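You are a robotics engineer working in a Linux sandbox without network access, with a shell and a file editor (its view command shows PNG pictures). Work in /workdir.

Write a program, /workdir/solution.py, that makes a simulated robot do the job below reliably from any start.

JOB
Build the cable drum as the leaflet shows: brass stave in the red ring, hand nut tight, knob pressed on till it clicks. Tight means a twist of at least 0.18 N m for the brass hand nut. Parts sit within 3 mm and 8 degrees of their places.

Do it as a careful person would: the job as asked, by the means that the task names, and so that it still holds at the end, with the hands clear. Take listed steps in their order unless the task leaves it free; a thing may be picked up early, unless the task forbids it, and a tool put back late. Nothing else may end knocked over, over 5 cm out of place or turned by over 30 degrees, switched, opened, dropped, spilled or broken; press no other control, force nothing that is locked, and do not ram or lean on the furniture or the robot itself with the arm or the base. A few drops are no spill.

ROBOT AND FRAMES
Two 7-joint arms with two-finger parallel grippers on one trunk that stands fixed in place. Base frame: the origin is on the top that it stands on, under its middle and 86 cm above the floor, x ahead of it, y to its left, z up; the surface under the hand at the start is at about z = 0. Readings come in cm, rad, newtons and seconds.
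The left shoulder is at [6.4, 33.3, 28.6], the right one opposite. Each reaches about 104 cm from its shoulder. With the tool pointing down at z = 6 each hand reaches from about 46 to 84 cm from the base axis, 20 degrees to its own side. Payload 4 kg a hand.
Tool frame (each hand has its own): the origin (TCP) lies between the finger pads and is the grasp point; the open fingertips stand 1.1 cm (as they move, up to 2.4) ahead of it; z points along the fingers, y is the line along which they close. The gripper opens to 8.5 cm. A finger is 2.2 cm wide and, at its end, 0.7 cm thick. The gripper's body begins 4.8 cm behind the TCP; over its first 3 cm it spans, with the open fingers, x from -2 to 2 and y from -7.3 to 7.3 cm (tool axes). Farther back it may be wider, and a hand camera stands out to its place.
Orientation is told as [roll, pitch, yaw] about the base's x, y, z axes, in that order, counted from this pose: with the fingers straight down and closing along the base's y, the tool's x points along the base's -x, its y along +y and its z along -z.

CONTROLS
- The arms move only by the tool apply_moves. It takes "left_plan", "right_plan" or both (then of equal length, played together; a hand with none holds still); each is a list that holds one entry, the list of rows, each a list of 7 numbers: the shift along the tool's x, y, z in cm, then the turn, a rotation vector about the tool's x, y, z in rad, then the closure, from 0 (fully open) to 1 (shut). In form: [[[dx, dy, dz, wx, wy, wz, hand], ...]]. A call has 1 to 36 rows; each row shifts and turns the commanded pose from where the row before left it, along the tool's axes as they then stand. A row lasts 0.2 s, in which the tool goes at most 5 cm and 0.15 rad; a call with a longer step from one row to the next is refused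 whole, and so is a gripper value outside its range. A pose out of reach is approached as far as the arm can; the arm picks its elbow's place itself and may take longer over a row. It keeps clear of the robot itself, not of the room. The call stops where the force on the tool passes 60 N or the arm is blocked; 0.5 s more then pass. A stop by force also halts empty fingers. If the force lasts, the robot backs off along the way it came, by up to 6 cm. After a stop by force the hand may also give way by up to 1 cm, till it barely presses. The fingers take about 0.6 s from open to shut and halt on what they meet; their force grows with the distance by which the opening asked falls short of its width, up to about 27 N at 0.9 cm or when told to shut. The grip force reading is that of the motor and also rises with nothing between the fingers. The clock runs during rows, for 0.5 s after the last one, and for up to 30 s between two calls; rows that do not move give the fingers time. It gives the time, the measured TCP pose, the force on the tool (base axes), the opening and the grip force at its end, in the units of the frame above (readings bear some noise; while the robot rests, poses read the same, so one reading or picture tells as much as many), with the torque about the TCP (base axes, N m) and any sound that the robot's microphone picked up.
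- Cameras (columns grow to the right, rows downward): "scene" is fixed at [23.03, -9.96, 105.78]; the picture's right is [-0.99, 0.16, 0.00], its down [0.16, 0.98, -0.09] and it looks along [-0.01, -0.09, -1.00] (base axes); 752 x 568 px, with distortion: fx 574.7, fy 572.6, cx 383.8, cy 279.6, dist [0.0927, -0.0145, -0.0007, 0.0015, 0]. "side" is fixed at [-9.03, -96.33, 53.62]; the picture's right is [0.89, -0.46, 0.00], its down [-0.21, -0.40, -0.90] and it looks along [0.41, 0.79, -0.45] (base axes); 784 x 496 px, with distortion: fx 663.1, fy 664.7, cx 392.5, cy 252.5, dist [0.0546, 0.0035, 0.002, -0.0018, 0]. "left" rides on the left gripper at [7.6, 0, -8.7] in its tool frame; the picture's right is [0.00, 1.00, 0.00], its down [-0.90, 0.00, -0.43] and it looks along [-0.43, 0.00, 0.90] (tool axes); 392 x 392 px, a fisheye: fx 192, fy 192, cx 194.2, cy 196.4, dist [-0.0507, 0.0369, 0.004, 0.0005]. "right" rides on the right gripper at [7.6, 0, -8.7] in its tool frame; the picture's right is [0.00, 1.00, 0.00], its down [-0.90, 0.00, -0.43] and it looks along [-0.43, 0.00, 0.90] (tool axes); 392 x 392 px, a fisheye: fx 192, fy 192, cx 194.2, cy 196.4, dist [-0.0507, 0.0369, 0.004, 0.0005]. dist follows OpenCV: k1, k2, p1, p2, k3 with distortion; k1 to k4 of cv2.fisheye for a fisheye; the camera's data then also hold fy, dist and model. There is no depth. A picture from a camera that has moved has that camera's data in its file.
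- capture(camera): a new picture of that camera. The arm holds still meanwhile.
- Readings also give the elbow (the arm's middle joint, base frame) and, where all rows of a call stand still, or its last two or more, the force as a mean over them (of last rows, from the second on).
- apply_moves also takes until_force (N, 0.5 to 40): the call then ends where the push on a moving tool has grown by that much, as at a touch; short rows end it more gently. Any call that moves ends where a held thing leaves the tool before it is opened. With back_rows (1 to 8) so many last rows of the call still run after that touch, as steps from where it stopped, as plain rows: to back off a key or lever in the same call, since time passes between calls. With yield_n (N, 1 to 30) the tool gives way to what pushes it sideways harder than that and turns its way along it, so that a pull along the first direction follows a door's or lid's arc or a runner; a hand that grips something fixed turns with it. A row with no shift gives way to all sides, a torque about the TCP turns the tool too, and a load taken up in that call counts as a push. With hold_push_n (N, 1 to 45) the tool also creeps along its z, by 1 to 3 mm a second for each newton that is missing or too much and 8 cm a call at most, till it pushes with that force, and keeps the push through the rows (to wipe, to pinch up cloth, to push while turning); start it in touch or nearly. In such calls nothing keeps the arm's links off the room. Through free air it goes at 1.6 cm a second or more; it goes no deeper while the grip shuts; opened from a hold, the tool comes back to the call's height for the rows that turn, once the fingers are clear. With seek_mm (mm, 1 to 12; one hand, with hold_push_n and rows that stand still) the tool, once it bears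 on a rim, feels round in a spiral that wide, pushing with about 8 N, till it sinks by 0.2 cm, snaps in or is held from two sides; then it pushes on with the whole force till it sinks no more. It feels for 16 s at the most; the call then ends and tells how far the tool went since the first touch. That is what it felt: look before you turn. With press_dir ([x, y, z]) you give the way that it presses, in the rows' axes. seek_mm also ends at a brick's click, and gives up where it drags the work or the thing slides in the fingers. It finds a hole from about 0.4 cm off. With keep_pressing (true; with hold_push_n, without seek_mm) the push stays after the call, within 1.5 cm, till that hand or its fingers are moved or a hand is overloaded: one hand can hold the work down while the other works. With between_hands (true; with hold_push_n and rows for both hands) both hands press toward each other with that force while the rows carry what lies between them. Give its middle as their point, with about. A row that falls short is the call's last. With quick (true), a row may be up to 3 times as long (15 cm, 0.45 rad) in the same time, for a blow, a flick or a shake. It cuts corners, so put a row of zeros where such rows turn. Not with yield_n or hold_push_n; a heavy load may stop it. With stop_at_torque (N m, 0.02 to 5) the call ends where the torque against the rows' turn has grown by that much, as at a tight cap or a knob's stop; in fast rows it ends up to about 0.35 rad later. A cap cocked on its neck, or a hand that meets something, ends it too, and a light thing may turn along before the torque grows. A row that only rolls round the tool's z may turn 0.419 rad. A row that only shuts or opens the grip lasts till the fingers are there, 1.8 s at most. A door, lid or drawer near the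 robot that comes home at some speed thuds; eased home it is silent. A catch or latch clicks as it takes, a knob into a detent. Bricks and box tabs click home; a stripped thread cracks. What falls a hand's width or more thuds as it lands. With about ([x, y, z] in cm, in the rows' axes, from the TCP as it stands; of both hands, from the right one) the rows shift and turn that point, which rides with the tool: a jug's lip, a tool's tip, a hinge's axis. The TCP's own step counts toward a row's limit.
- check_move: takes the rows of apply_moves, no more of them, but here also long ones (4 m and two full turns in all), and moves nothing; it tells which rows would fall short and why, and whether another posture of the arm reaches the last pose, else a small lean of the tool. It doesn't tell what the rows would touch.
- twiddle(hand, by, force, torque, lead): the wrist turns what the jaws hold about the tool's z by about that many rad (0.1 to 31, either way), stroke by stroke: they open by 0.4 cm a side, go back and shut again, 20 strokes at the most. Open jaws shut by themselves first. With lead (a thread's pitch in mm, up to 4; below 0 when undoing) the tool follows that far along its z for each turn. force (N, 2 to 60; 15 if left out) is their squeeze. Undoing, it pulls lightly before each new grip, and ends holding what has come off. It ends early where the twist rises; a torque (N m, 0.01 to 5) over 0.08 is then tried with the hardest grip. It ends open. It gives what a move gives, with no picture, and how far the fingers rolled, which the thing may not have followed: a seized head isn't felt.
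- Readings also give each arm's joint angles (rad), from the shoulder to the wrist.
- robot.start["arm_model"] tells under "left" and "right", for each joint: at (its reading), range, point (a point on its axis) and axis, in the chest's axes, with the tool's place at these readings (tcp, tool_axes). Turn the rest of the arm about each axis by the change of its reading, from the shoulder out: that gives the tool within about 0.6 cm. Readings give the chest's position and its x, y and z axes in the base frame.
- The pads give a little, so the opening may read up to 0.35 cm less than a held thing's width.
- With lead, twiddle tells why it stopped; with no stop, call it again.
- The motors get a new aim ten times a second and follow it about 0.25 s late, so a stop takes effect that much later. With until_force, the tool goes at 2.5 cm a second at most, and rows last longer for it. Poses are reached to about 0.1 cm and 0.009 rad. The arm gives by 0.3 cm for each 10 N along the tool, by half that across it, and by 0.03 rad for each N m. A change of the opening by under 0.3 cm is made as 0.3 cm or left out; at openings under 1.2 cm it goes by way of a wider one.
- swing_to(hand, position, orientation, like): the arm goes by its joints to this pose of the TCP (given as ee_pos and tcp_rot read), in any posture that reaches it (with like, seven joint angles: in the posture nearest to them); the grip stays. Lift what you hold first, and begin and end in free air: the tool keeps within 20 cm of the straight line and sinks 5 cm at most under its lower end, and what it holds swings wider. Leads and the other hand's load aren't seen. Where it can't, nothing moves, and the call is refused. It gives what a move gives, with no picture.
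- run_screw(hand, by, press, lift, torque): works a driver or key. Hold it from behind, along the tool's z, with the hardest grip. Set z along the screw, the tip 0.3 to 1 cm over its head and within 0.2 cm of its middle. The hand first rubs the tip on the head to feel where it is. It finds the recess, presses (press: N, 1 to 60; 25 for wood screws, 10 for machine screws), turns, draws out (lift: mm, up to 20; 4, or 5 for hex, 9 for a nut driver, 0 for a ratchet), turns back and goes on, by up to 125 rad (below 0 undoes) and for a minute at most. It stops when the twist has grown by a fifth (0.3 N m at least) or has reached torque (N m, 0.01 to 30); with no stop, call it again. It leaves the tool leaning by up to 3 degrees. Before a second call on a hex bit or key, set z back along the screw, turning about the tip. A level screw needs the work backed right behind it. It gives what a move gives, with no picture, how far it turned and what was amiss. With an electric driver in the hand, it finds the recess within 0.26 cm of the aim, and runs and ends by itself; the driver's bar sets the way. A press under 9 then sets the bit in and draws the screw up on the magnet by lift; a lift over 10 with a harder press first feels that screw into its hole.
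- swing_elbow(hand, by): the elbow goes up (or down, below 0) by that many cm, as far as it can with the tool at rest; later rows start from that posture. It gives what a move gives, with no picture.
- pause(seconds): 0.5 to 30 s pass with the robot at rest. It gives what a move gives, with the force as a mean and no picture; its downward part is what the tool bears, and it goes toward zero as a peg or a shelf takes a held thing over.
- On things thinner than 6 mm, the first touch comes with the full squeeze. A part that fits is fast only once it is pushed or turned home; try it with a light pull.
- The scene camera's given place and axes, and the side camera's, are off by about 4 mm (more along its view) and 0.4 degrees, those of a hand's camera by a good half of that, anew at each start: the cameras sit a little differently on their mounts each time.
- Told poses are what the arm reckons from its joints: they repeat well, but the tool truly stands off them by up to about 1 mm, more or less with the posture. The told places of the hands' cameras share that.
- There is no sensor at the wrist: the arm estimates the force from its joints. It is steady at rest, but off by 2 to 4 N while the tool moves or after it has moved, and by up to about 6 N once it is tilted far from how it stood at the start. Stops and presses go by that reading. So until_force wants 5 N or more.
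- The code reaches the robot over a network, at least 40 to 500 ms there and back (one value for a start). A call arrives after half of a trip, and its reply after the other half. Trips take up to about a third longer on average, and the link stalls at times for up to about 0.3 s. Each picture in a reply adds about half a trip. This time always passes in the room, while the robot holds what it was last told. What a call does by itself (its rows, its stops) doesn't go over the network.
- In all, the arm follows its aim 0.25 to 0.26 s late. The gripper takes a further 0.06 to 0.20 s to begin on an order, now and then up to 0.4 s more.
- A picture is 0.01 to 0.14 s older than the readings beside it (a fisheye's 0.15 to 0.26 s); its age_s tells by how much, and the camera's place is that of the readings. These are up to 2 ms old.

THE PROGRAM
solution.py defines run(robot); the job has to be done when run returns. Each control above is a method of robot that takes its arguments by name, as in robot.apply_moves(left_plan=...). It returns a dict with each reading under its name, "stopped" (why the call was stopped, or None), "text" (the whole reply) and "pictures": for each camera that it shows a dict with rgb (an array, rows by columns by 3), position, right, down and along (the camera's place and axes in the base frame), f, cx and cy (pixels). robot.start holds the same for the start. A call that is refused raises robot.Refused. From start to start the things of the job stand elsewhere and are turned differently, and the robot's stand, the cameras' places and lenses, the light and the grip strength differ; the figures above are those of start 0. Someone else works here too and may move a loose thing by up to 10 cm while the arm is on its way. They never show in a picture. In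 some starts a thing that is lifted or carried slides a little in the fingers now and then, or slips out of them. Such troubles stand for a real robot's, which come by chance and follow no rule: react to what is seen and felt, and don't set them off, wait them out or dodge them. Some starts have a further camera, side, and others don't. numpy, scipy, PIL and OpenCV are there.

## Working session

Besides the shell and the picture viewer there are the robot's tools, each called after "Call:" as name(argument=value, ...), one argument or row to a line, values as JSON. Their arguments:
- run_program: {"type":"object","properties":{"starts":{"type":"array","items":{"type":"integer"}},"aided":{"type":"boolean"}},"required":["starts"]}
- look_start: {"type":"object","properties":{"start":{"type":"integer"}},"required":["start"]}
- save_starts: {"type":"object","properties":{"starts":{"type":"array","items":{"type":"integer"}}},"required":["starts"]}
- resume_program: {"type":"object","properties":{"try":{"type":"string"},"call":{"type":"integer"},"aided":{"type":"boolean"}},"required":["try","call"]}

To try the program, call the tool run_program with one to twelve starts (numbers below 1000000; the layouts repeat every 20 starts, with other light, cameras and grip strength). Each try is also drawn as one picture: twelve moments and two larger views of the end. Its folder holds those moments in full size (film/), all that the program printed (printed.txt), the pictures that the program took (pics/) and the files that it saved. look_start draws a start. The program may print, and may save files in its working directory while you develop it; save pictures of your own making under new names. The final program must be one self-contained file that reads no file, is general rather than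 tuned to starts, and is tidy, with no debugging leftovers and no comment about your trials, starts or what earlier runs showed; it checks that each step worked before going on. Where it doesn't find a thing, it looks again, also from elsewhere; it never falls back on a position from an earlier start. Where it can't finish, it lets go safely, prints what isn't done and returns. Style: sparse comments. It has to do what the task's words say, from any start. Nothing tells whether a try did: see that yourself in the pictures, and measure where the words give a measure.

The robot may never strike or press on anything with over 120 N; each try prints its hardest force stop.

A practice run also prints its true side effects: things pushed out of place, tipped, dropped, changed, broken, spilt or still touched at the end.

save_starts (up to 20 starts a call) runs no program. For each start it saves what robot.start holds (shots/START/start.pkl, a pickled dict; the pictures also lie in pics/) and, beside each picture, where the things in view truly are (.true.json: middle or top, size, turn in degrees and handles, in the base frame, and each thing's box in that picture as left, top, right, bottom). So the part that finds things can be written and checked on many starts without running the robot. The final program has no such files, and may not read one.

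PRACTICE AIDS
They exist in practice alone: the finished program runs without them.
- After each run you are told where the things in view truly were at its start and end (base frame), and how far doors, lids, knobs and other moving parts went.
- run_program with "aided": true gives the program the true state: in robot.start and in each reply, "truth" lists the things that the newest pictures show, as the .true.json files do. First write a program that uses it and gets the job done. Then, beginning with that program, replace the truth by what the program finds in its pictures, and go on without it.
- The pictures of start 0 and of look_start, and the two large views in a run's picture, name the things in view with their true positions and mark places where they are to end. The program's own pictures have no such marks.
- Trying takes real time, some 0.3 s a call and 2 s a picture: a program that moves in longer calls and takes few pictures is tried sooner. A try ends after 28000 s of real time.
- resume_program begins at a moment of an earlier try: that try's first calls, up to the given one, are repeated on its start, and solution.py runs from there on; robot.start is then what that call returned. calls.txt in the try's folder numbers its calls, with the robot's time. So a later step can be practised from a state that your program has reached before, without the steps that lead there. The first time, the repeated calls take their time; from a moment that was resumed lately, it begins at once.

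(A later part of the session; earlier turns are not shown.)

```bash
cd /workdir; cat src/10_geom.py src/20_parts.py
```

```text
"""Builds the cable drum of the leaflet. Lengths are in cm, angles in rad, poses 4x4 matrices."""
import copy
import itertools
from collections import namedtuple
from contextlib import suppress
from functools import cached_property, lru_cache, reduce
from operator import attrgetter, itemgetter

import cv2
import numpy as np
from scipy import ndimage
from scipy.sparse.csgraph import dijkstra
from scipy.spatial import cKDTree
from scipy.spatial.transform import Rotation

EX, EY, EZ = np.eye(3)
HANDS = ('left', 'right')
cost_of, merit_of = attrgetter('cost'), itemgetter(1)


class Trouble(Exception):
    """A step did not work."""


class Unreachable(Trouble):
    """The arm cannot get there."""


class Impasse(Trouble):
    """Trying again would not help."""


# ---------------------------------------------------------------- geometry

def unit(v):
    return v / (np.linalg.norm(v, axis=-1, keepdims=True) + 1e-12)


def turn(vector):
    return Rotation.from_rotvec(vector).as_matrix()


def turn_vector(rot):
    return Rotation.from_matrix(rot).as_rotvec()


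def frame(pos=(0, 0, 0), rot=np.eye(3)):
    pose = np.eye(4)
    pose[:3, :3], pose[:3, 3] = rot, pos
    return pose


def spin(angle):
    return frame(rot=turn(EZ * angle))


def raised(pose, height):
    return frame(EZ * height) @ pose


def shifted(poses, shifts):
    poses = np.array(poses)
    poses[..., :3, 3] += shifts
    return poses


def inverse(pose):
    return frame(-pose[:3, 3] @ pose[:3, :3], pose[:3, :3].T)


def carry(pose, points):
    return points @ pose[:3, :3].T + pose[:3, 3]


def local(pose, points):
    return (points - pose[:3, 3]) @ pose[:3, :3]


def heading(pose):
    return np.arctan2(pose[1, 0], pose[0, 0])


def tilt(pose):
    return np.arccos(np.clip(pose[2, 2], -1, 1))


def wrap(angle, period=2 * np.pi):
    return (angle + period / 2) % period - period / 2


def polar(radius, angle):
    return np.stack([radius * np.cos(angle), radius * np.sin(angle)], -1)


def around(count, first=0.0):
    return first + np.arange(count) * 2 * np.pi / count


def swing(a, b):
    """The shortest turn that takes direction a to direction b."""
    axis = np.cross(a, b)
    if np.linalg.norm(axis) < 1e-9:
        axis = np.cross(a, EX if abs(a[0]) < 0.9 else EY)
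    return turn(unit(axis) * np.arccos(np.clip(a @ b, -1, 1)))


def between(a, b, share):
    rot = a[:3, :3] @ turn(turn_vector(a[:3, :3].T @ b[:3, :3]) * share)
    return frame(a[:3, 3] + (b[:3, 3] - a[:3, 3]) * share, rot)


def apart(a, b):
    return np.linalg.norm(a[:3, 3] - b[:3, 3]), np.linalg.norm(turn_vector(a[:3, :3].T @ b[:3, :3]))


# ---------------------------------------------------------------- shapes

class Outline:
    """A circle (given its radius) or a star-shaped polygon (given its corners, anticlockwise)."""

    def __init__(self, shape):
        self.round = np.isscalar(shape)
        if self.round:
            self.reach = shape
            angles = around(int(np.clip(shape * 28, 12, 72)))
            self.points, self.normals = polar(shape, angles), polar(1.0, angles)
            return
        corners = np.asarray(shape, float)
        sides = np.roll(corners, -1, 0) - corners
        lengths = np.linalg.norm(sides, axis=1)
        ends = np.cumsum(lengths)

        def walk(count):
            way = (np.arange(count) + 0.5) * ends[-1] / count
            i = np.searchsorted(ends, way)
            return corners[i] + sides[i] * (1 - (ends[i] - way) / lengths[i])[:, None], unit(sides[i])

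        self.points, along = walk(6 * int(np.clip(ends[-1] / 1.3, 3, 16)))
        self.normals = along[:, ::-1] * (1, -1)
        bearings = np.arctan2(corners[:, 1], corners[:, 0])
        facing = ((around(720, -np.pi)[:, None] - bearings) % (2 * np.pi)).argmin(1)
        outward = unit(sides[:, ::-1] * (1, -1))
        self.lines = np.column_stack([outward, (outward * corners).sum(1)])[facing]
        self.reach = np.linalg.norm(corners, axis=1).max()

    def depth(self, xy):
        x, y = xy[..., 0], xy[..., 1]
        inside = self.reach - np.hypot(x, y)
        if self.round:
            return inside
        line = self.lines[np.rint(np.arctan2(y, x) * 360 / np.pi + 360).astype(int) % 720]
        return np.minimum(line[..., 2] - line[..., 0] * x - line[..., 1] * y, inside)

    def grazed(self, eye):
        """Points at which a line of sight from eye touches the outline."""
        if self.round:
            distance = np.hypot(*eye)
            if distance <= self.reach:
                return np.zeros((0, 2))
            side = np.arccos(self.reach / distance)
            return polar(self.reach, np.arctan2(eye[1], eye[0]) + np.array([side, -side]))
        facing = ((eye - self.points) * self.normals).sum(1) > 0
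        change = np.flatnonzero(facing != np.roll(facing, -1))
        return (self.points[change] + np.roll(self.points, -1, 0)[change]) / 2


def with_z(xy, z):
    return np.column_stack([xy, np.broadcast_to(z, len(xy))])


def rim(outline, z, at=(0, 0)):
    return with_z(outline.points + at, z), with_z(outline.normals[:, ::-1] * (-1, 1), 0)


class Tube:
    """An upright prism with an optional bore."""

    def __init__(self, outer, z0, z1, stuff, bore=None, at=(0, 0)):
        self.outer, self.bore = Outline(outer), None if bore is None else Outline(bore)
        self.z0, self.z1, self.at, self.stuff = z0, z1, np.array(at, float), stuff

    def moved(self, shift):
        twin = copy.copy(self)
        twin.at, twin.z0, twin.z1 = self.at + shift[:2], self.z0 + shift[2], self.z1 + shift[2]
        return twin

    @property
    def rims(self):
        return [rim(o, z, self.at) for o in (self.outer, self.bore) if o for z in (self.z0, self.z1)]

    def silhouette(self, eye):
        heights = np.arange(self.z0 + 0.25, self.z1 - 0.2, 0.25)
        feet = self.outer.grazed(eye[:2] - self.at) + self.at
        points = with_z(np.repeat(feet, len(heights), 0), np.tile(heights, len(feet)))
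        return points, np.broadcast_to(EZ, points.shape)

    def hides(self, points, ways):
        rise = np.where(np.abs(ways[:, 2]) < 1e-6, 1e-6, ways[:, 2])
        a, b = (self.z0 + 0.01 - points[:, 2]) / rise, (self.z1 - 0.01 - points[:, 2]) / rise
        near, far = np.maximum(np.minimum(a, b), 0.0), np.minimum(np.maximum(a, b), 1.0)
        start, step = points[:, :2] - self.at, ways[:, :2]
        closest = -(start * step).sum(1) / ((step * step).sum(1) + 1e-9)
        span = self.outer.reach / (np.linalg.norm(step, axis=1) + 1e-9)
        offsets = np.array([0.0] if self.outer.round else [-1, -0.6, -0.3, 0, 0.3, 0.6, 1])
        shares = np.clip(closest[:, None] + span[:, None] * offsets, near[:, None], far[:, None])
        hit = (self.outer.depth(start[:, None] + step[:, None] * shares[..., None]) > 0.03).any(1)
        if self.bore:
            hit &= np.minimum(self.bore.depth(start + step * near[:, None]),
                              self.bore.depth(start + step * far[:, None])) < -0.03
        return hit & (near < far)

    def skin(self, pitch):
        line = np.arange(-self.outer.reach, self.outer.reach, pitch) + pitch / 2
        grid = np.stack(np.meshgrid(line, line), -1).reshape(-1, 2)
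        keep = self.outer.depth(grid) > 0.08
        if self.bore:
            keep &= self.bore.depth(grid) < -0.08
        cap = grid[keep] + self.at
        yield with_z(cap, self.z1), np.tile(EZ, (len(cap), 1))
        yield with_z(cap, self.z0), np.tile(-EZ, (len(cap), 1))
        for z in np.arange(self.z0 + 0.15, self.z1 - 0.05, pitch):
            yield with_z(self.outer.points + self.at, z), with_z(self.outer.normals, 0)

    def hull(self):
        return np.vstack([with_z(self.outer.points + self.at, z) for z in (self.z0, self.z1)])

    def distance(self, points):
        side = -self.outer.depth(points[..., :2] - self.at)
        end = np.maximum(self.z0 - points[..., 2], points[..., 2] - self.z1)
        return np.hypot(np.maximum(side, 0), np.maximum(end, 0)) + np.minimum(np.maximum(side, end), 0)


def directions(count):
    z = 1 - (2 * np.arange(count) + 1) / count
    return with_z(polar(np.sqrt(1 - z * z), np.arange(count) * 2.39996), z)


class Ball:
    rims = []

    def __init__(self, radius, centre, stuff):
        self.radius, self.centre, self.stuff = radius, np.array(centre, float), stuff

    def moved(self, shift):
        return Ball(self.radius, self.centre + shift, self.stuff)

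    def silhouette(self, eye):
        sine = self.radius / np.linalg.norm(eye - self.centre)
        rot = swing(EZ, unit(eye - self.centre))
        ring = polar(1.0, around(40))
        points = with_z(ring * np.sqrt(1 - sine ** 2), sine) * self.radius
        return points @ rot.T + self.centre, with_z(ring[:, ::-1] * (-1, 1), 0) @ rot.T

    def hides(self, points, ways):
        start = points - self.centre
        share = np.clip(-(start * ways).sum(1) / (ways * ways).sum(1), 0, 1)
        return np.linalg.norm(start + ways * share[:, None], axis=1) < self.radius - 0.03

    def skin(self, pitch):
        normals = directions(int(12 * (self.radius / pitch) ** 2))
        yield normals * self.radius + self.centre, normals

    def hull(self):
        return directions(120) * self.radius + self.centre

    def distance(self, points):
        return np.linalg.norm(points - self.centre, axis=-1) - self.radius


class Body:
    """Solids and printed outlines (shape, z, centre). A part's z axis is the one that ends up vertical."""

    def __init__(self, name, solids, marks=()):
        self.name, self.solids, self.marks = name, solids, list(marks)
        rims = [r for s in solids for r in s.rims] + [rim(Outline(r), z, at) for r, z, at in marks]
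        self.rims = np.vstack([r[0] for r in rims]), np.vstack([r[1] for r in rims])
        self.hull = np.vstack([s.hull() for s in solids])
        self.middle = (self.hull.min(0) + self.hull.max(0)) / 2
        self.height = self.hull[:, 2].max()
        self.reach = np.linalg.norm(self.hull - self.middle, axis=1).max()

    def joined(self, other, shift):
        marks = [(shape, z + shift[2], shift[:2] + at) for shape, z, at in other.marks]
        return Body(self.name, self.solids + [s.moved(shift) for s in other.solids], self.marks + marks)

    @cached_property
    def skin(self):
        """Points of the outer surface, their normals and what they are made of."""
        pieces = [(*piece, s.stuff) for s in self.solids for piece in s.skin(max(0.25, self.reach / 14))]
        points, normals = np.vstack([p[0] for p in pieces]), np.vstack([p[1] for p in pieces])
        stuffs = np.concatenate([np.full(len(p[0]), p[2]) for p in pieces])
        outer = self.distance(points + normals * 0.05) > 0
        return points[outer], normals[outer], stuffs[outer]

    def hides(self, points, eye):
        ways = eye - points
        return np.any([s.hides(points, ways) for s in self.solids], 0)

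    def edges(self, eye):
        """Points and tangents of the edges that show from eye."""
        lines = [self.rims] + [s.silhouette(eye) for s in self.solids]
        points, tangents = np.vstack([l[0] for l in lines]), np.vstack([l[1] for l in lines])
        seen = ~self.hides(points, eye)
        return points[seen], tangents[seen]

    def faces(self, eye):
        """The skin that shows from eye."""
        points, normals, stuffs = self.skin
        front = np.flatnonzero((unit(eye - points) * normals).sum(1) > 0.2)
        front = front[~self.hides(points[front], eye)]
        return points[front], normals[front], stuffs[front]

    def distance(self, points):
        return np.min([s.distance(points) for s in self.solids], 0)


class Thing:
    """A body where it stands. The arms keep margin farther away from it than from other things."""

    def __init__(self, body, pose, margin=0.0):
        self.body, self.pose, self.margin = body, pose, margin

    @property
    def middle(self):
        return carry(self.pose, self.body.middle)

    def distance(self, points):
        return self.body.distance(local(self.pose, points))

    def hides(self, points, eye):
        ways = unit(points - eye)
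        near = np.linalg.norm(np.cross(ways, self.middle - eye), axis=1) < self.body.reach
        if near.any():
            near[near] = self.body.hides(local(self.pose, points[near]), local(self.pose, eye))
        return near


def clearance(things, centres, radii, limit=3.0, floor=0.0):
    """The least gap between each set of balls and the floor or the things, up to limit."""
    points, radii = centres.reshape(-1, 3), np.broadcast_to(radii, centres.shape[:-1]).ravel()
    gaps = np.minimum(points[:, 2] - radii - floor, limit)
    if len(points):
        low, high = points.min(0) - radii.max() - limit, points.max(0) + radii.max() + limit
        squares = (points * points).sum(1)
    for thing in things if len(points) else ():
        middle, reach = thing.middle, thing.body.reach + thing.margin
        if (middle > low - reach).all() and (middle < high + reach).all():
            near = np.flatnonzero(squares - 2 * points @ middle + middle @ middle < (reach + radii + limit) ** 2)
            gaps[near] = np.minimum(gaps[near], thing.distance(points[near]) - radii[near] - thing.margin)
    return gaps.reshape(centres.shape[:-1]).min(-1)


def hexagon(across_flats):
    return polar(across_flats / np.sqrt(3), around(6, np.pi / 6))


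def box(x0, x1, y0, y1, z0, z1, stuff=0):
    w, d = abs(x1 - x0) / 2, abs(y1 - y0) / 2
    return Tube([(w, d), (-w, d), (-w, -d), (w, -d)], z0, z1, stuff, at=((x0 + x1) / 2, (y0 + y1) / 2))


def rod(start, end, radius, margin=0.0):
    body = Body('rod', [Tube(radius, 0, np.linalg.norm(np.subtract(end, start)), 0)])
    return Thing(body, frame(start, swing(EZ, unit(np.subtract(end, start)))), margin)


# ---------------------------------------------------------------- the parts

WOOD, BLACK, STEEL, DULL_STEEL, BRASS, DULL_BRASS, AMBER, ORANGE, RED, BLUE, PAPER = range(11)
LOOKS = np.array([  # brightness, warmth and tint of each stuff, and their spread
    [(0.0, 0.21, 0.01), (0.55, 0.065, 0.06)], [(-1.0, 0.04, -0.05), (0.4, 0.09, 0.06)],
    [(-0.2, 0.01, -0.035), (0.65, 0.06, 0.05)], [(-0.4, 0.15, -0.01), (0.5, 0.13, 0.06)],
    [(-0.25, 0.23, 0.24), (0.7, 0.09, 0.07)], [(-0.7, 0.42, 0.28), (0.6, 0.18, 0.12)],
    [(-0.7, 0.76, 0.63), (0.5, 0.22, 0.25)], [(-0.35, 0.52, -0.3), (0.45, 0.14, 0.1)],
    [(-0.4, 0.28, -0.7), (0.45, 0.12, 0.25)], [(-0.5, -0.27, -0.07), (0.5, 0.12, 0.08)],
    [(0.4, 0.0, -0.01), (0.3, 0.045, 0.07)]], np.float32)
MIRRORING_BENCH = np.array([{STEEL: DULL_STEEL, BRASS: DULL_BRASS}.get(stuff, stuff) for stuff in range(len(LOOKS))])
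HOLES = polar(4.2, around(6, -np.pi / 2))
CRANK_THROW = 6.0

BASE = Body('drum shaft', [
    Tube(6.5, 0, 1.2, BLACK), Tube(0.8, 1.2, 10.8, STEEL),
    Tube(hexagon(1.2), 10.8, 12.95, STEEL), Tube(0.39, 13.0, 14.7, STEEL)],
    [(0.42, 1.2, at) for at in HOLES] + [(1.27, 1.2, HOLES[0])])
SLEEVE = Body('sleeve', [Tube(1.29, 0, 5.0, STEEL, 0.83)])
SILVER_STAVE, BRASS_STAVE = (
    Body(name, [Tube(0.7, 0.92, 5.88, stuff), Tube(0.32, 0.03, 0.92, stuff), Tube(0.32, 5.88, 6.77, stuff)])
    for name, stuff in (('silver stave', STEEL), ('brass stave', AMBER)))
FLANGE = Body('top flange', [Tube(6.0, 0.03, 0.67, BLACK, 0.83), Tube(1.7, 0.67, 2.18, BRASS, 0.82)],
              [(0.41, 0.67, at) for at in HOLES])
BEARING = Body('bearing', [Tube(1.73, 0, 1.0, STEEL, 1.46), Tube(1.46, 0, 1.0, RED, 1.07),
                           Tube(1.07, 0, 1.0, STEEL, 0.82)])
COLLAR = Body('collar', [Tube(1.28, 0.02, 1.38, BLUE, 0.83)])
TEETH = polar(np.tile([2.75, 2.75, 2.25, 2.13, 2.25], 12),
              (around(12)[:, None] + np.radians([-2, 2, 8, 15, 22])).ravel())
SPROCKET = Body('sprocket', [Tube(TEETH, 0, 0.45, STEEL, hexagon(1.28)), Tube(1.45, 0.45, 1.3, STEEL, hexagon(1.28))])
LEVER = np.vstack([polar(1.05, np.linspace(-1.52, 1.52, 9)) + (CRANK_THROW / 2, 0),
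                   polar(1.38, np.linspace(1.52, 4.763, 11)) - (CRANK_THROW / 2, 0)])
CRANK = Body('crank arm', [Tube(LEVER, 0, 0.9, ORANGE, at=(CRANK_THROW / 2, 0)),
                           Tube(0.38, 0.9, 2.9, STEEL, at=(CRANK_THROW, 0))], [(hexagon(1.28), 0.9, (0, 0))])
WASHER = Body('washer', [Tube(1.28, 0.02, 0.39, STEEL, 0.44)])
NUT = Body('hand nut', [Tube(1.57, 0.65, 1.6, BRASS, 0.42), Tube(0.9, 0, 0.65, BRASS, 0.42)])
KNOB = Body('knob', [Ball(1.5, (0, 0, 2.1), BLACK), Tube(0.84, 0, 0.9, BLACK, 0.4)])

# The trays' frames: under the washer's post and under the brass stave's hole.
SMALL_TRAY = Body('tray of small parts', [
    box(-14.5, 3.5, -10, 16, 0, 1), box(-9.4, -8.6, 11, 15, 1, 1.8), box(-3.4, -2.6, 11, 15, 1, 1.8),
    Tube(0.3, 1, 2.0, WOOD, at=(-11, 6)), Tube(0.8, 1, 1.8, WOOD), Tube(0.3, 1.8, 2.4, WOOD)])
STAVE_TRAY = Body('tray of staves', [
    box(-9, 9, -9.5, 16.5, 0, 1), box(-8, 8, -7.3, 1.3, 1, 2), Tube(0.75, 1, 2.2, WOOD, at=(0, 9.5))])
RACK = [(SILVER_STAVE if x or y else BRASS_STAVE, np.array((x, y, 1.1))) for y in (0, -6) for x in (0, -5.8, 5.8)]
FULL_RACK = reduce(lambda body, slot: body.joined(*slot), RACK, STAVE_TRAY)
FULL_POST = SMALL_TRAY.joined(WASHER, 1.8 * EZ)
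STAVES = (SILVER_STAVE, BRASS_STAVE)
TWO_ENDED = (*STAVES, SLEEVE, BEARING, COLLAR, WASHER)
LAYING_TILTS = {KNOB: (0, 104), **dict.fromkeys(STAVES, (90, 70, 50)), **dict.fromkeys((NUT, BEARING), (0, 30, 90)),
                **dict.fromkeys((FLANGE, SPROCKET, CRANK, WASHER), (0, 30, 55))}

# The leaflet's frame: the middle of its foot, x toward the wall. The sheet leans back along its own x.
SHEET, SHEET_LEAN = Body('leaflet', [box(0, 29.7, -21, 21, -0.2, 0, PAPER)]), frame(rot=turn(-1.09 * EY))
SHEET_MASK = Body('leaflet', [box(-0.8, 31, -23, 23, -1, 0.3)])
KEEP_OUT = [Body(name, [box(*span)]) for name, span in (
    ('wall', (18, 40, -90, 90, 0, 120)), ('drawers', (3.5, 20, -12, 43, 34, 80)),
    ('shelf', (-11, 20, -12, 90, 76, 90)), ('tins and cups', (1.5, 20, 21, 80, 0, 19)))]
```

```bash
cd /workdir; cat src/30_vision.py src/40_find.py
```

```text
# ---------------------------------------------------------------- pictures

TOOL_DOWN = np.diag([-1.0, 1.0, -1.0])
TONES = np.array([[1 / 3, 1 / 3, 1 / 3], [0.5, 0, -0.5], [-1.35, 2.35, -1]], np.float32)
MIX = np.array([[0.58, 0.58, 0.58], [1.4, -1.4, 0], [0.7, 0.7, -1.4]], np.float32)


def camera_pose(picture):
    u, _, v = np.linalg.svd(np.column_stack([picture['right'], picture['down'], picture['along']]))
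    return frame(picture['position'], u @ v)


def sample(image, uv):
    flat = np.asarray(uv, np.float32).reshape(-1, 2)
    padded = np.zeros((len(flat) // 256 + 1, 256, 2), np.float32)
    padded.reshape(-1, 2)[:len(flat)] = flat
    values = cv2.remap(image, padded, None, cv2.INTER_LINEAR, borderMode=cv2.BORDER_REPLICATE)
    return values.reshape((-1,) + image.shape[2:])[:len(flat)].reshape(uv.shape[:-1] + image.shape[2:])


def likeness(tones, stuff):
    """From 0 to 1, how much these tones look like the stuff."""
    return np.exp(-0.5 * (((tones - LOOKS[stuff, 0]) / LOOKS[stuff, 1]) ** 2).sum(-1))


class Mount:
    """Where a camera sits on what carries it."""

    def __init__(self, pose):
        self.pose = pose


class Shot:
    """A picture and where it was taken from. Groups of balls that stand in its way are blanked out."""

    def __init__(self, picture, mount, carrier=np.eye(4), blockers=()):
        self.mount, self.carrier = mount, carrier
        self.rgb = np.asarray(picture['rgb'], np.uint8)
        self.focal = np.array([picture['f'], picture.get('fy', picture['f'])])
        self.centre = np.array([picture['cx'], picture['cy']])
        self.fisheye = picture.get('model') == 'fisheye'
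        self.dist = np.r_[picture.get('dist', []), np.zeros(5)]
        self.clear = np.zeros(self.rgb.shape[:2], np.uint8)
        self.clear[4:-4, 4:-4] = 1
        if self.fisheye:
            rows, columns = np.indices(self.clear.shape)
            self.clear[np.hypot(columns - self.centre[0], rows - self.centre[1]) > 1.06 * self.focal[0]] = 0
        for balls in blockers:
            self.blank(self.clear, (balls[:, None, :3] + (balls[:, None, 3:] + 0.08) * directions(24)).reshape(-1, 3))

    def blank(self, mask, points):
        points = points[local(self.pose, points)[:, 2] > 0.5]
        if len(points) > 2:
            cv2.fillConvexPoly(mask, cv2.convexHull(np.rint(self.project(points)).astype(np.int32)), 0)

    def without(self, things):
        """The mask of the pixels that show none of the things."""
        mask = self.clear.copy()
        for thing in things:
            for solid in thing.body.solids:
                self.blank(mask, carry(thing.pose, solid.hull()))
        return cv2.erode(mask, None)

    @cached_property
    def tones(self):
        """Brightness, warmth and tint, balanced on the wood of the bench."""
        tones = np.log(cv2.GaussianBlur(self.rgb.astype(np.float32), (0, 0), 0.7) + 4) @ TONES.T
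        wood = tones[((tones > (3.8, 0.12, -0.3)) & (tones < (5.5, 0.6, 0.3))).all(2) & (self.clear > 0)]
        return tones + np.float32(LOOKS[WOOD][0] - (np.median(wood, 0) if len(wood) > 500 else (4.85, 0.22, 0.03)))

    @cached_property
    def mixed(self):
        return self.rgb.astype(np.float32) @ MIX.T

    @cached_property
    def grain(self):
        """The doubled direction of the edge at each pixel, as a vector that is shorter for faint edges."""
        smooth = cv2.GaussianBlur(self.mixed, (0, 0), 0.7)
        dx, dy = (cv2.Sobel(smooth, cv2.CV_32F, *order, scale=0.125) for order in ((1, 0), (0, 1)))
        xx, xy, yy = (dx * dx).sum(2), (dx * dy).sum(2), (dy * dy).sum(2)
        return np.dstack([xx - yy, 2 * xy]) * (self.clear / (xx + yy + 40))[..., None].astype(np.float32)

    @property
    def pose(self):
        return self.carrier @ self.mount.pose

    @property
    def eye(self):
        return self.pose[:3, 3]

    def project(self, points):
        x, y, z = np.moveaxis(local(self.pose, points), -1, 0)
        k = self.dist
        if self.fisheye:
            r = np.hypot(x, y) + 1e-9
            t = np.minimum(np.arctan2(r, z), 1.4)
            t2 = t * t
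            scale = t * (1 + t2 * (k[0] + t2 * (k[1] + t2 * (k[2] + t2 * k[3])))) / r
            u, v = x * scale, y * scale
        else:
            z = np.maximum(z, 0.7 * np.hypot(x, y) + 1e-6)
            x, y = x / z, y / z
            r2 = x * x + y * y
            scale = 1 + r2 * (k[0] + r2 * (k[1] + r2 * k[4]))
            u = x * scale + 2 * k[2] * x * y + k[3] * (r2 + 2 * x * x)
            v = y * scale + k[2] * (r2 + 2 * y * y) + 2 * k[3] * x * y
        return np.stack([u, v], -1) * self.focal + self.centre

    def slopes(self, points):
        """Pixels of the points and how they move per cm along each axis."""
        uv = self.project(points[:, None] + np.vstack([np.zeros(3), np.eye(3) * 0.01]))
        return uv[:, 0], (uv[:, 1:] - uv[:, :1]) * 100

    def shows(self, points, others=()):
        ok = sample(self.clear, self.project(points)) > 0
        for thing in others:
            ok &= ~thing.hides(points, self.eye)
        return ok

    def tones_at(self, points):
        return sample(self.tones, self.project(points))

    def outline(self, body, pose, others=()):
        """Visible edge points of a body: their places, pixels, image normals and slopes."""
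        points, tangents = body.edges(local(pose, self.eye))
        points, tangents = carry(pose, points), tangents @ pose[:3, :3].T
        uv, slopes = self.slopes(points)
        along = np.einsum('ni,nij->nj', tangents, slopes)
        ok = self.shows(points, others) & (np.linalg.norm(along, axis=1) > 0.3 * np.abs(slopes).max((1, 2)))
        return points[ok], uv[ok], unit(along[ok, ::-1] * (1, -1)), slopes[ok]

    def find_edges(self, uv, normals, reach):
        """How far along each normal the picture has an edge, and how strong that is."""
        steps = np.arange(-reach - 1.5, reach + 1.6, 0.5)
        line = uv[:, None] + normals[:, None] * steps[:, None]
        aside = normals[:, None, ::-1] * (0.8, -0.8)
        profile = sum(sample(self.mixed, line + k * aside) for k in (-1, 0, 1)) / 3
        change = np.linalg.norm(profile[:, 3:] - profile[:, :-3], axis=2) / 1.5
        steps = steps[2:-2] + 0.25
        steps = np.r_[steps[0] - 0.5, steps][1:change.shape[1] - 1]
        before, here, after = change[:, :-2], change[:, 1:-1], change[:, 2:]
        merit = np.sqrt(here) * np.exp(-0.7 * (steps / reach) ** 2) * ((here >= before) & (here > after))
        rows, best = np.arange(len(uv)), merit.argmax(1)
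        a, b, c = before[rows, best], here[rows, best], after[rows, best]
        offset = steps[best] + 0.25 * np.clip((a - c) / np.minimum(a - 2 * b + c, -1e-6), -1, 1)
        return offset, b * (merit[rows, best] > 0)


class Fit(Thing):
    """support: the share of its count edge points that the pictures bear out. spread: how loose the pose is."""

    def __init__(self, body, pose, support, count, spread):
        super().__init__(body, pose)
        self.support, self.count, self.spread = support, count, spread


FREE = np.array([3, 3, 3, 1, 1, 1])
FLAT = np.array([3, 3, 1e-3, 1e-4, 1e-4, 1])
UNTURNED = np.array([3, 3, 1e-3, 1e-4, 1e-4, 1e-4])
LEANING = np.array([1, 1, 0.05, 0.03, 0.03, 0.05])
ON_A_GUIDE = np.array([0.01, 0.01, 1, 0.01, 0.01, 0.1])
HELD = np.array([0.3, 0.3, 0.005, 0.003, 0.01, 0.1])
HELD_BY_FLATS = np.array([0.3, 0.3, 0.005, 0.003, 0.01, 1e-4])


def fit(body, pose, shots, slack=FREE, reaches=(3, 2, 1.5, 1.5), others=(), axes=np.eye(3), mount=None):
    """Moves a body till its edges lie on those of the shots.

    slack is how far it is expected to shift along and turn about the axes. A mount is corrected along with it.
    """
    slack = np.r_[slack, [0.3] * 3 + [0.01] * 3 if mount else []]
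    gone, support, count, spread = np.zeros(len(slack)), 0.0, 0, slack
    for reach in reaches:
        pivot = carry(pose, body.middle)
        rows, offsets, strengths = [], [], []
        for shot in shots:
            points, uv, normals, slopes = shot.outline(body, pose, others)
            if len(points) < 4:
                continue
            offset, strength = shot.find_edges(uv, normals, reach)
            pull = np.einsum('nij,nj->ni', slopes, normals)
            row = [pull @ axes, np.cross(points - pivot, pull) @ axes]
            if mount:
                rot = shot.pose[:3, :3] * (shot.mount is mount)
                row += [-pull @ rot, -np.cross(points - shot.eye, pull) @ rot]
            rows.append(np.hstack(row))
            offsets.append(offset)
            strengths.append(strength)
        if not rows:
            break
        rows, offsets, strengths = np.vstack(rows), np.concatenate(offsets), np.concatenate(strengths)
        trust = np.clip((strengths - 2.5) / 9, 0, 1)
        step = np.zeros(len(slack))
        for width in np.geomspace(reach, max(0.3, reach / 5), 5):
            weights = trust / (1 + ((offsets - rows @ step) / width) ** 2) ** 2
            normal = rows.T @ (rows * weights[:, None]) + np.diag(slack ** -2.0)
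            step = np.linalg.solve(normal, rows.T @ (weights * offsets) - gone / slack ** 2)
        gone += step
        pose = frame(pivot + axes @ step[:3], turn(axes @ step[3:6])) @ frame(-pivot) @ pose
        if mount:
            mount.pose = mount.pose @ frame(step[6:9], turn(step[9:]))
        support = np.mean(trust * np.exp(-((offsets - rows @ step) / 0.7) ** 2))
        count, spread = len(offsets), np.sqrt(np.diag(np.linalg.inv(normal)))
    return Fit(body, pose, support, count, spread)


def slide(body, pose, shots, shifts, others=()):
    """The best of the shifts (n, 3) for a body to lie along the edges of the shots, and how well it then does."""
    total, count = np.zeros(len(shifts)), 30
    for shot in shots:
        _, uv, normals, slopes = (values[::1 + len(body.rims[0]) // 250] for values in shot.outline(body, pose, others))
        doubled = np.column_stack([normals[:, 0] ** 2 - normals[:, 1] ** 2, 2 * normals[:, 0] * normals[:, 1]])
        total += np.einsum('nsk,nk->s', sample(shot.grain, uv[:, None] + shifts @ slopes), doubled)
        count += len(uv)
    return frame(shifts[total.argmax()]) @ pose, total.max() / count


def window(across, pitch, heights=(0,)):
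    line = np.arange(-round(across / pitch), round(across / pitch) + 1) * pitch
    return np.array(list(itertools.product(line, line, heights)))


def colouring(thing, shots, others=()):
    """From 0 to 1, how well the colours in the shots suit the thing."""
    total, count = 0.0, 1e-6
    for shot in shots:
        points, normals, stuffs = thing.body.faces(local(thing.pose, shot.eye))
        points, normals = carry(thing.pose, points), normals @ thing.pose[:3, :3].T
        ways = unit(shot.eye - points)
        facing = (ways * normals).sum(1)
        stuffs = np.where(2 * facing * normals[:, 2] < ways[:, 2], MIRRORING_BENCH[stuffs], stuffs)
        facing *= shot.shows(points, others)
        total, count = total + facing @ likeness(shot.tones_at(points), stuffs), count + facing.sum()
    return total / count


# ---------------------------------------------------------------- finding things

def seen_as(shots, points, stuff, others=()):
    """How much each point looks like the stuff, on average over the shots that show it, and how many do."""
    flat = points.reshape(-1, 3)
    total, count = np.zeros((2, len(flat)))
    for shot in shots:
        shown = shot.shows(flat, others)
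        total += shown * likeness(shot.tones_at(flat), stuff)
        count += shown
    return (total / (count + 0.3)).reshape(points.shape[:-1]), count.reshape(points.shape[:-1])


class Patch:
    """A grid of points over a stretch of the bench, with their tones in each shot."""

    def __init__(self, shots, origin, xs, ys, heights=(1, 2, 3, 5, 6, 8), pitch=0.3):
        self.shots, self.pitch, self.views = shots, pitch, []
        lines = np.arange(*xs, pitch), np.arange(*ys, pitch), heights
        self.grid = carry(origin, np.stack(np.meshgrid(*lines, indexing='ij'), -1))
        points = self.grid.reshape(-1, 3)
        for shot in shots:
            sharpness = shot.focal[0] / np.linalg.norm(points - shot.eye, axis=1)
            index = np.flatnonzero(sharpness > 3)
            uv = shot.project(points[index]).astype(np.float32)
            self.views.append((index, uv, (sharpness[index] / 6) ** 2, sample(shot.tones, uv)))

    def spots(self, stuff, radius, top=9.0, others=()):
        """The places up to top that look most like a blot of the stuff with this radius, and how much."""
        total, count = np.zeros((2, self.grid.size // 3))
        for shot, (index, uv, weights, tones) in zip(self.shots, self.views):
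            free = sample(shot.without(others), uv) > 0
            total[index] += weights * free * likeness(tones, stuff)
            count[index] += weights * np.where(free, 1, 0.3)
        like, size = (total / (count + 0.5)).reshape(self.grid.shape[:-1]), radius / self.pitch
        score = ndimage.gaussian_filter(like, (0.55 * size, 0.55 * size, 0))
        score -= 0.8 * ndimage.gaussian_filter(like, (1.3 * size, 1.3 * size, 0))
        score[self.grid[..., 2] > top] = -1
        width = 2 * int(0.7 * size) + 1
        peaks = score == ndimage.maximum_filter(score, (width, width, 5))
        order = np.argsort(-score[peaks])[:40]
        return self.grid[peaks][order], score[peaks][order]


def best_views(shots, point, radius, others, count=4):
    ring = point + with_z(polar(radius, around(8)), 0.5)
    worth = [shot.shows(ring, others).mean() ** 2 * shot.focal[0] / np.linalg.norm(shot.eye - point) for shot in shots]
    return [shots[i] for i in np.argsort(worth)[::-1][:count] if worth[i] > max(1.5, 0.4 * max(worth))]


def turned(body, pose, rot):
    """The pose after a turn about the body's own axes through its middle."""
    return pose @ frame(body.middle, rot) @ frame(-body.middle)


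def lowest(body, pose):
    return carry(pose, body.hull)[:, 2].min()


TRIAL_TILTS = {FLANGE: (0, 6, 12, 20), KNOB: (0, 30, 60, 90, 105, 125, 145, 162, 180), SPROCKET: (0, 15, 30, 160, 180)}


def attitudes(body):
    """Turns to try first, and further turns to try on the best of them."""
    if body is CRANK:
        return ([turn(EZ * yaw) for yaw in around(36)],
                [turn(EZ * yaw) @ turn(EY * pitch) @ turn(EX * roll)
                 for yaw in (0, np.pi) for pitch in (-0.2, 0, 0.2) for roll in around(16)])
    tilts = np.radians(TRIAL_TILTS.get(body, (0, 55, 75, 90) if body.height > 4 else (0, 20, 40, 65, 90)))
    first = [turn(EZ * yaw) @ turn(EY * lean) @ turn(-EZ * yaw) for lean in tilts
             for yaw in around(1 + int(np.sqrt(np.sin(lean)) * (9 + 4 * body.reach)))]
    if body is SPROCKET:
        first += [turn(EZ * yaw) for yaw in (0.13, 0.26, 0.39)]
    further = {FLANGE: around(96)[:16], SPROCKET: around(72)[:12]}.get(body, (0,))
    return first, [turn(EZ * yaw) for yaw in further] + [turn(EX * np.pi)] * (body is NUT)


def merit(found, shots, others):
    """From 0 to 1, how well edges and colours bear out a fit, and how well it rests on something and in nothing."""
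    lines = max(slide(found.body, found.pose, shots, np.zeros((1, 3)), others)[1], 0)
    points, normals, _ = found.body.skin
    gaps = clearance(others, carry(found.pose, points - 0.15 * normals)[:, None], 0.0)
    resting = np.mean(gaps > 0) ** 2 / (1 + (max(gaps.min() - 0.15, 0) / 0.7) ** 4)
    return np.sqrt(found.support * lines * colouring(found, shots, others)) * resting


LEVELS = np.array([0, 1, 1.2, 1.8, 2, 6.9])
STEADY_TILTS = {KNOB: (0, 104), NUT: (0, 90, 180), SPROCKET: (0, 180), CRANK: (0,), FLANGE: (0,)}


def steady_tilt(body, pose):
    """The nearest tilt at which the body can lie on a level face."""
    return min(np.radians(STEADY_TILTS.get(body, (0, 90, 180))), key=lambda angle: abs(angle - tilt(pose)))


def settle(body, pose, shots, others):
    """The fit and its merit, lying steadily on a level face unless the shots speak against that."""
    free = fit(body, pose, shots, FREE, (4, 3, 3, 2, 2, 1.5, 1.5), others)
    pose, steady = free.pose, steady_tilt(body, free.pose)
    fits = [(free, 0.6 if body.height > 4 and np.sin(tilt(pose)) < 0.6 else 0.9)]
    if abs(steady - tilt(pose)) < (0.8 if body is KNOB else 0.35):
        axis = np.r_[unit(pose[:2, 2]) * np.sin(steady), np.cos(steady)]
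        pose = turned(body, pose, swing(EZ, axis @ pose[:3, :3]))
        gaps = LEVELS - lowest(body, pose)
        fits += [(fit(body, raised(pose, gap), shots, FLAT, others=others), 1.0) for gap in sorted(gaps, key=abs)[:2]]
    return max(((found, weight * merit(found, shots, others)) for found, weight in fits), key=merit_of)


def recognise(body, spot, shots, others, origins=()):
    """The fit near the spot in which the body best suits the shots, and its merit."""
    first, further = attitudes(body)
    near = [thing for thing in others if thing.distance(spot) < 9]

    def best_of(poses, shifts):
        plain, *guesses = (slide(body, pose, shots[:3], shifts, near) for pose in poses)
        return [settle(body, pose, shots, near) for pose, _ in [plain] + sorted(guesses, key=merit_of)[-3:]]

    poses = [frame(spot, rot) @ frame(-body.middle) for rot in first]
    level, heights = (6.9, (0,)) if spot[2] > 7 else (1.8, (-1.8, -1.3, -0.8, 0))
    fits = best_of([raised(pose, level - lowest(body, pose)) for pose in poses],
                   window(0.8 + 0.25 * body.reach, 0.25, heights))
    for origin in origins:
        if np.hypot(*(origin.middle - spot)[:2]) < 2:
            found = fit(body, slide(body, origin.pose, shots, window(0.45, 0.15), near)[0], shots, FLAT, others=near)
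            fits.append((found, merit(found, shots, near)))
    if len(further) > 1:
        pose = max(fits, key=merit_of)[0].pose
        fits += best_of([turned(body, pose, rot) for rot in further], window(0.4, 0.2, (-0.5, 0, 0.5)))
    return max(fits, key=merit_of)


SURE, PLAUSIBLE, DOUBTFUL = 0.36, 0.22, 0.14
TELLTALES = {  # the stuff, radius and greatest height of the blot by which a part is noticed
    FLANGE: (BLACK, 5.5, 2), CRANK: (ORANGE, 2.5, 3), COLLAR: (BLUE, 1.3, 3), BEARING: (RED, 1.8, 3),
    NUT: (BRASS, 1.6, 3), KNOB: (BLACK, 1.5, 3), SPROCKET: (STEEL, 2.4, 3), WASHER: (STEEL, 1.3, 3),
    SLEEVE: (STEEL, 1.5, 6), BRASS_STAVE: (AMBER, 1.2, 3), SILVER_STAVE: (STEEL, 1.2, 3)}


def bare_around(found, shots, others):
    """The share of a fringe around the fit that shows wood. It is low for a piece of some larger thing."""
    wood = count = 20
    for shot in shots:
        outside = np.ones_like(shot.clear)
        shot.blank(outside, carry(found.pose, found.body.hull))
        width = 1 + max(2, round(0.9 * shot.focal[0] / np.linalg.norm(found.middle - shot.eye)))
        fringe = (cv2.erode(outside, None) > cv2.erode(outside, None, iterations=width)) & (shot.without(others) > 0)
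        wood, count = wood + np.sum(likeness(shot.tones[fringe], WOOD) > 0.15), count + fringe.sum()
    return wood / count


def find_part(body, patch, others, hints=(), origins=()):
    """The part and its merit, free of the others: on the patch, at one of the hints, or as one of the origins lay."""
    masked = [thing for thing in others if thing.body not in (SMALL_TRAY, STAVE_TRAY)]
    spots, scores = patch.spots(*TELLTALES[body], masked)
    leads = [(origin.middle, 1.0) for origin in origins] + [*zip(spots[:10], scores / max(scores[0], 0.02))]
    best = None, 0.0
    for spot, share in leads + [(hint, 1.0) for hint in hints]:
        shots = best_views(patch.shots, spot, TELLTALES[body][1], others)
        if shots and share > 0.25:
            found, worth = recognise(body, spot, shots, others, origins)
            worth *= share ** 0.3 * bare_around(found, shots, masked) ** 1.5
            best = max(best, (found, worth), key=merit_of)
        if best[1] > SURE:
            break
    return best


def best_on_guide(body, poses, shots, drum):
    """The best fit of a part on the drum that starts from one of the poses, and its merit."""
    fits = [fit(body, pose, shots, ON_A_GUIDE, others=[drum]) for pose in poses]
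    return max(((found, np.sqrt(found.support * colouring(found, shots, [drum]))) for found in fits), key=merit_of)


def hexagon_agrees(pose, shot):
    """Whether the corners of the sprocket's hole point as the pose says, and not a tooth further on."""
    angles = around(72)
    corners, face = (carry(pose, with_z(polar(radius, angles), SPROCKET.height)) for radius in (0.69, 1.05))
    return np.linalg.norm(shot.tones_at(corners) - shot.tones_at(face), axis=1) @ np.cos(6 * angles) < 0


def find_tray(body, spots, shots, others):
    """The tray whose frame stands under one of the spots, with what belongs on it."""
    for spot in spots:
        views = best_views(shots, spot, 8, others)
        guesses = [slide(body, frame(spot * (1, 1, 0)) @ spin(yaw), views[:3], window(0.75, 0.25), others)
                   for yaw in around(120)]
        found = fit(body, max(guesses, key=merit_of)[0], views, FLAT, (4, 3, 2, 1.5), others)
        if found.support > 0.36:
            return found
    return None


def find_base(shots):
    """The black disc that has a red ring on its circle of holes."""
    angles, best = around(72), (0.02, None)
    centres, scores = Patch(shots, np.eye(4), (0, 85), (-65, 65), [1.2], 0.8).spots(BLACK, 6.5)
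    for centre, score in zip(centres[:8], scores):
        red = seen_as(shots, centre + with_z(polar(4.2, angles), 0)[:, None] + with_z(polar(0.8, around(8)), 0), RED)[0]
        red = ndimage.gaussian_filter1d(red.mean(1), 1.5, mode='wrap')
        if score * np.ptp(red) > best[0]:
            best = score * np.ptp(red), frame(centre * (1, 1, 0)) @ spin(angles[red.argmax()] + np.pi / 2)
    if best[1] is None:
        return None
    pose = max((slide(BASE, best[1] @ spin(a), shots, window(2.2, 0.2)) for a in np.linspace(-0.4, 0.4, 11)),
               key=merit_of)[0]
    return fit(BASE, pose, shots, FLAT, (4, 3, 2, 2))


def find_leaflet(shots, near):
    """The frame of the leaflet that faces the point near."""
    def lattice(xs, ys):
        return with_z(np.array(list(itertools.product(xs, ys))), 0)

    paper = carry(SHEET_LEAN, lattice((0.8, 4, 9, 15), np.linspace(-19.5, 19.5, 9)))
    wood = np.vstack([lattice((-1, -3), np.linspace(-19.5, 19.5, 9)), lattice((1, 4), (-24, -22, 22, 24))])

    def best_of(poses):
        turned = np.swapaxes(poses[:, :3, :3], 1, 2)
        score = 0
        for points, sign in ((paper, 1), (wood, -1)):
            points = points @ turned + poses[:, None, :3, 3]
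            score = score + sign * (seen_as(shots, points, PAPER)[0] - seen_as(shots, points, WOOD)[0]).mean(1)
        return poses[score.argmax()], score.max()

    def refined(pose):
        for step in (1.2, 0.4):
            pose, score = best_of(np.array([pose @ frame((x * step, y * step * 1.5, 0)) @ spin(a * step * 0.03)
                                            for x, y, a in itertools.product(range(-3, 4), repeat=3)]))
        return pose, score

    shifts = np.array([frame((x, y, 0)) for x in np.arange(9, 40, 1.5) for y in np.arange(-40, 41, 4.0)])
    guesses = sorted((best_of(frame(near * (1, 1, 0)) @ spin(a) @ shifts) for a in around(45)), key=merit_of, reverse=True)
    pose, score = max((refined(guess) for guess, _ in guesses[:5]), key=merit_of)
    return pose if score > 0.5 else None
```

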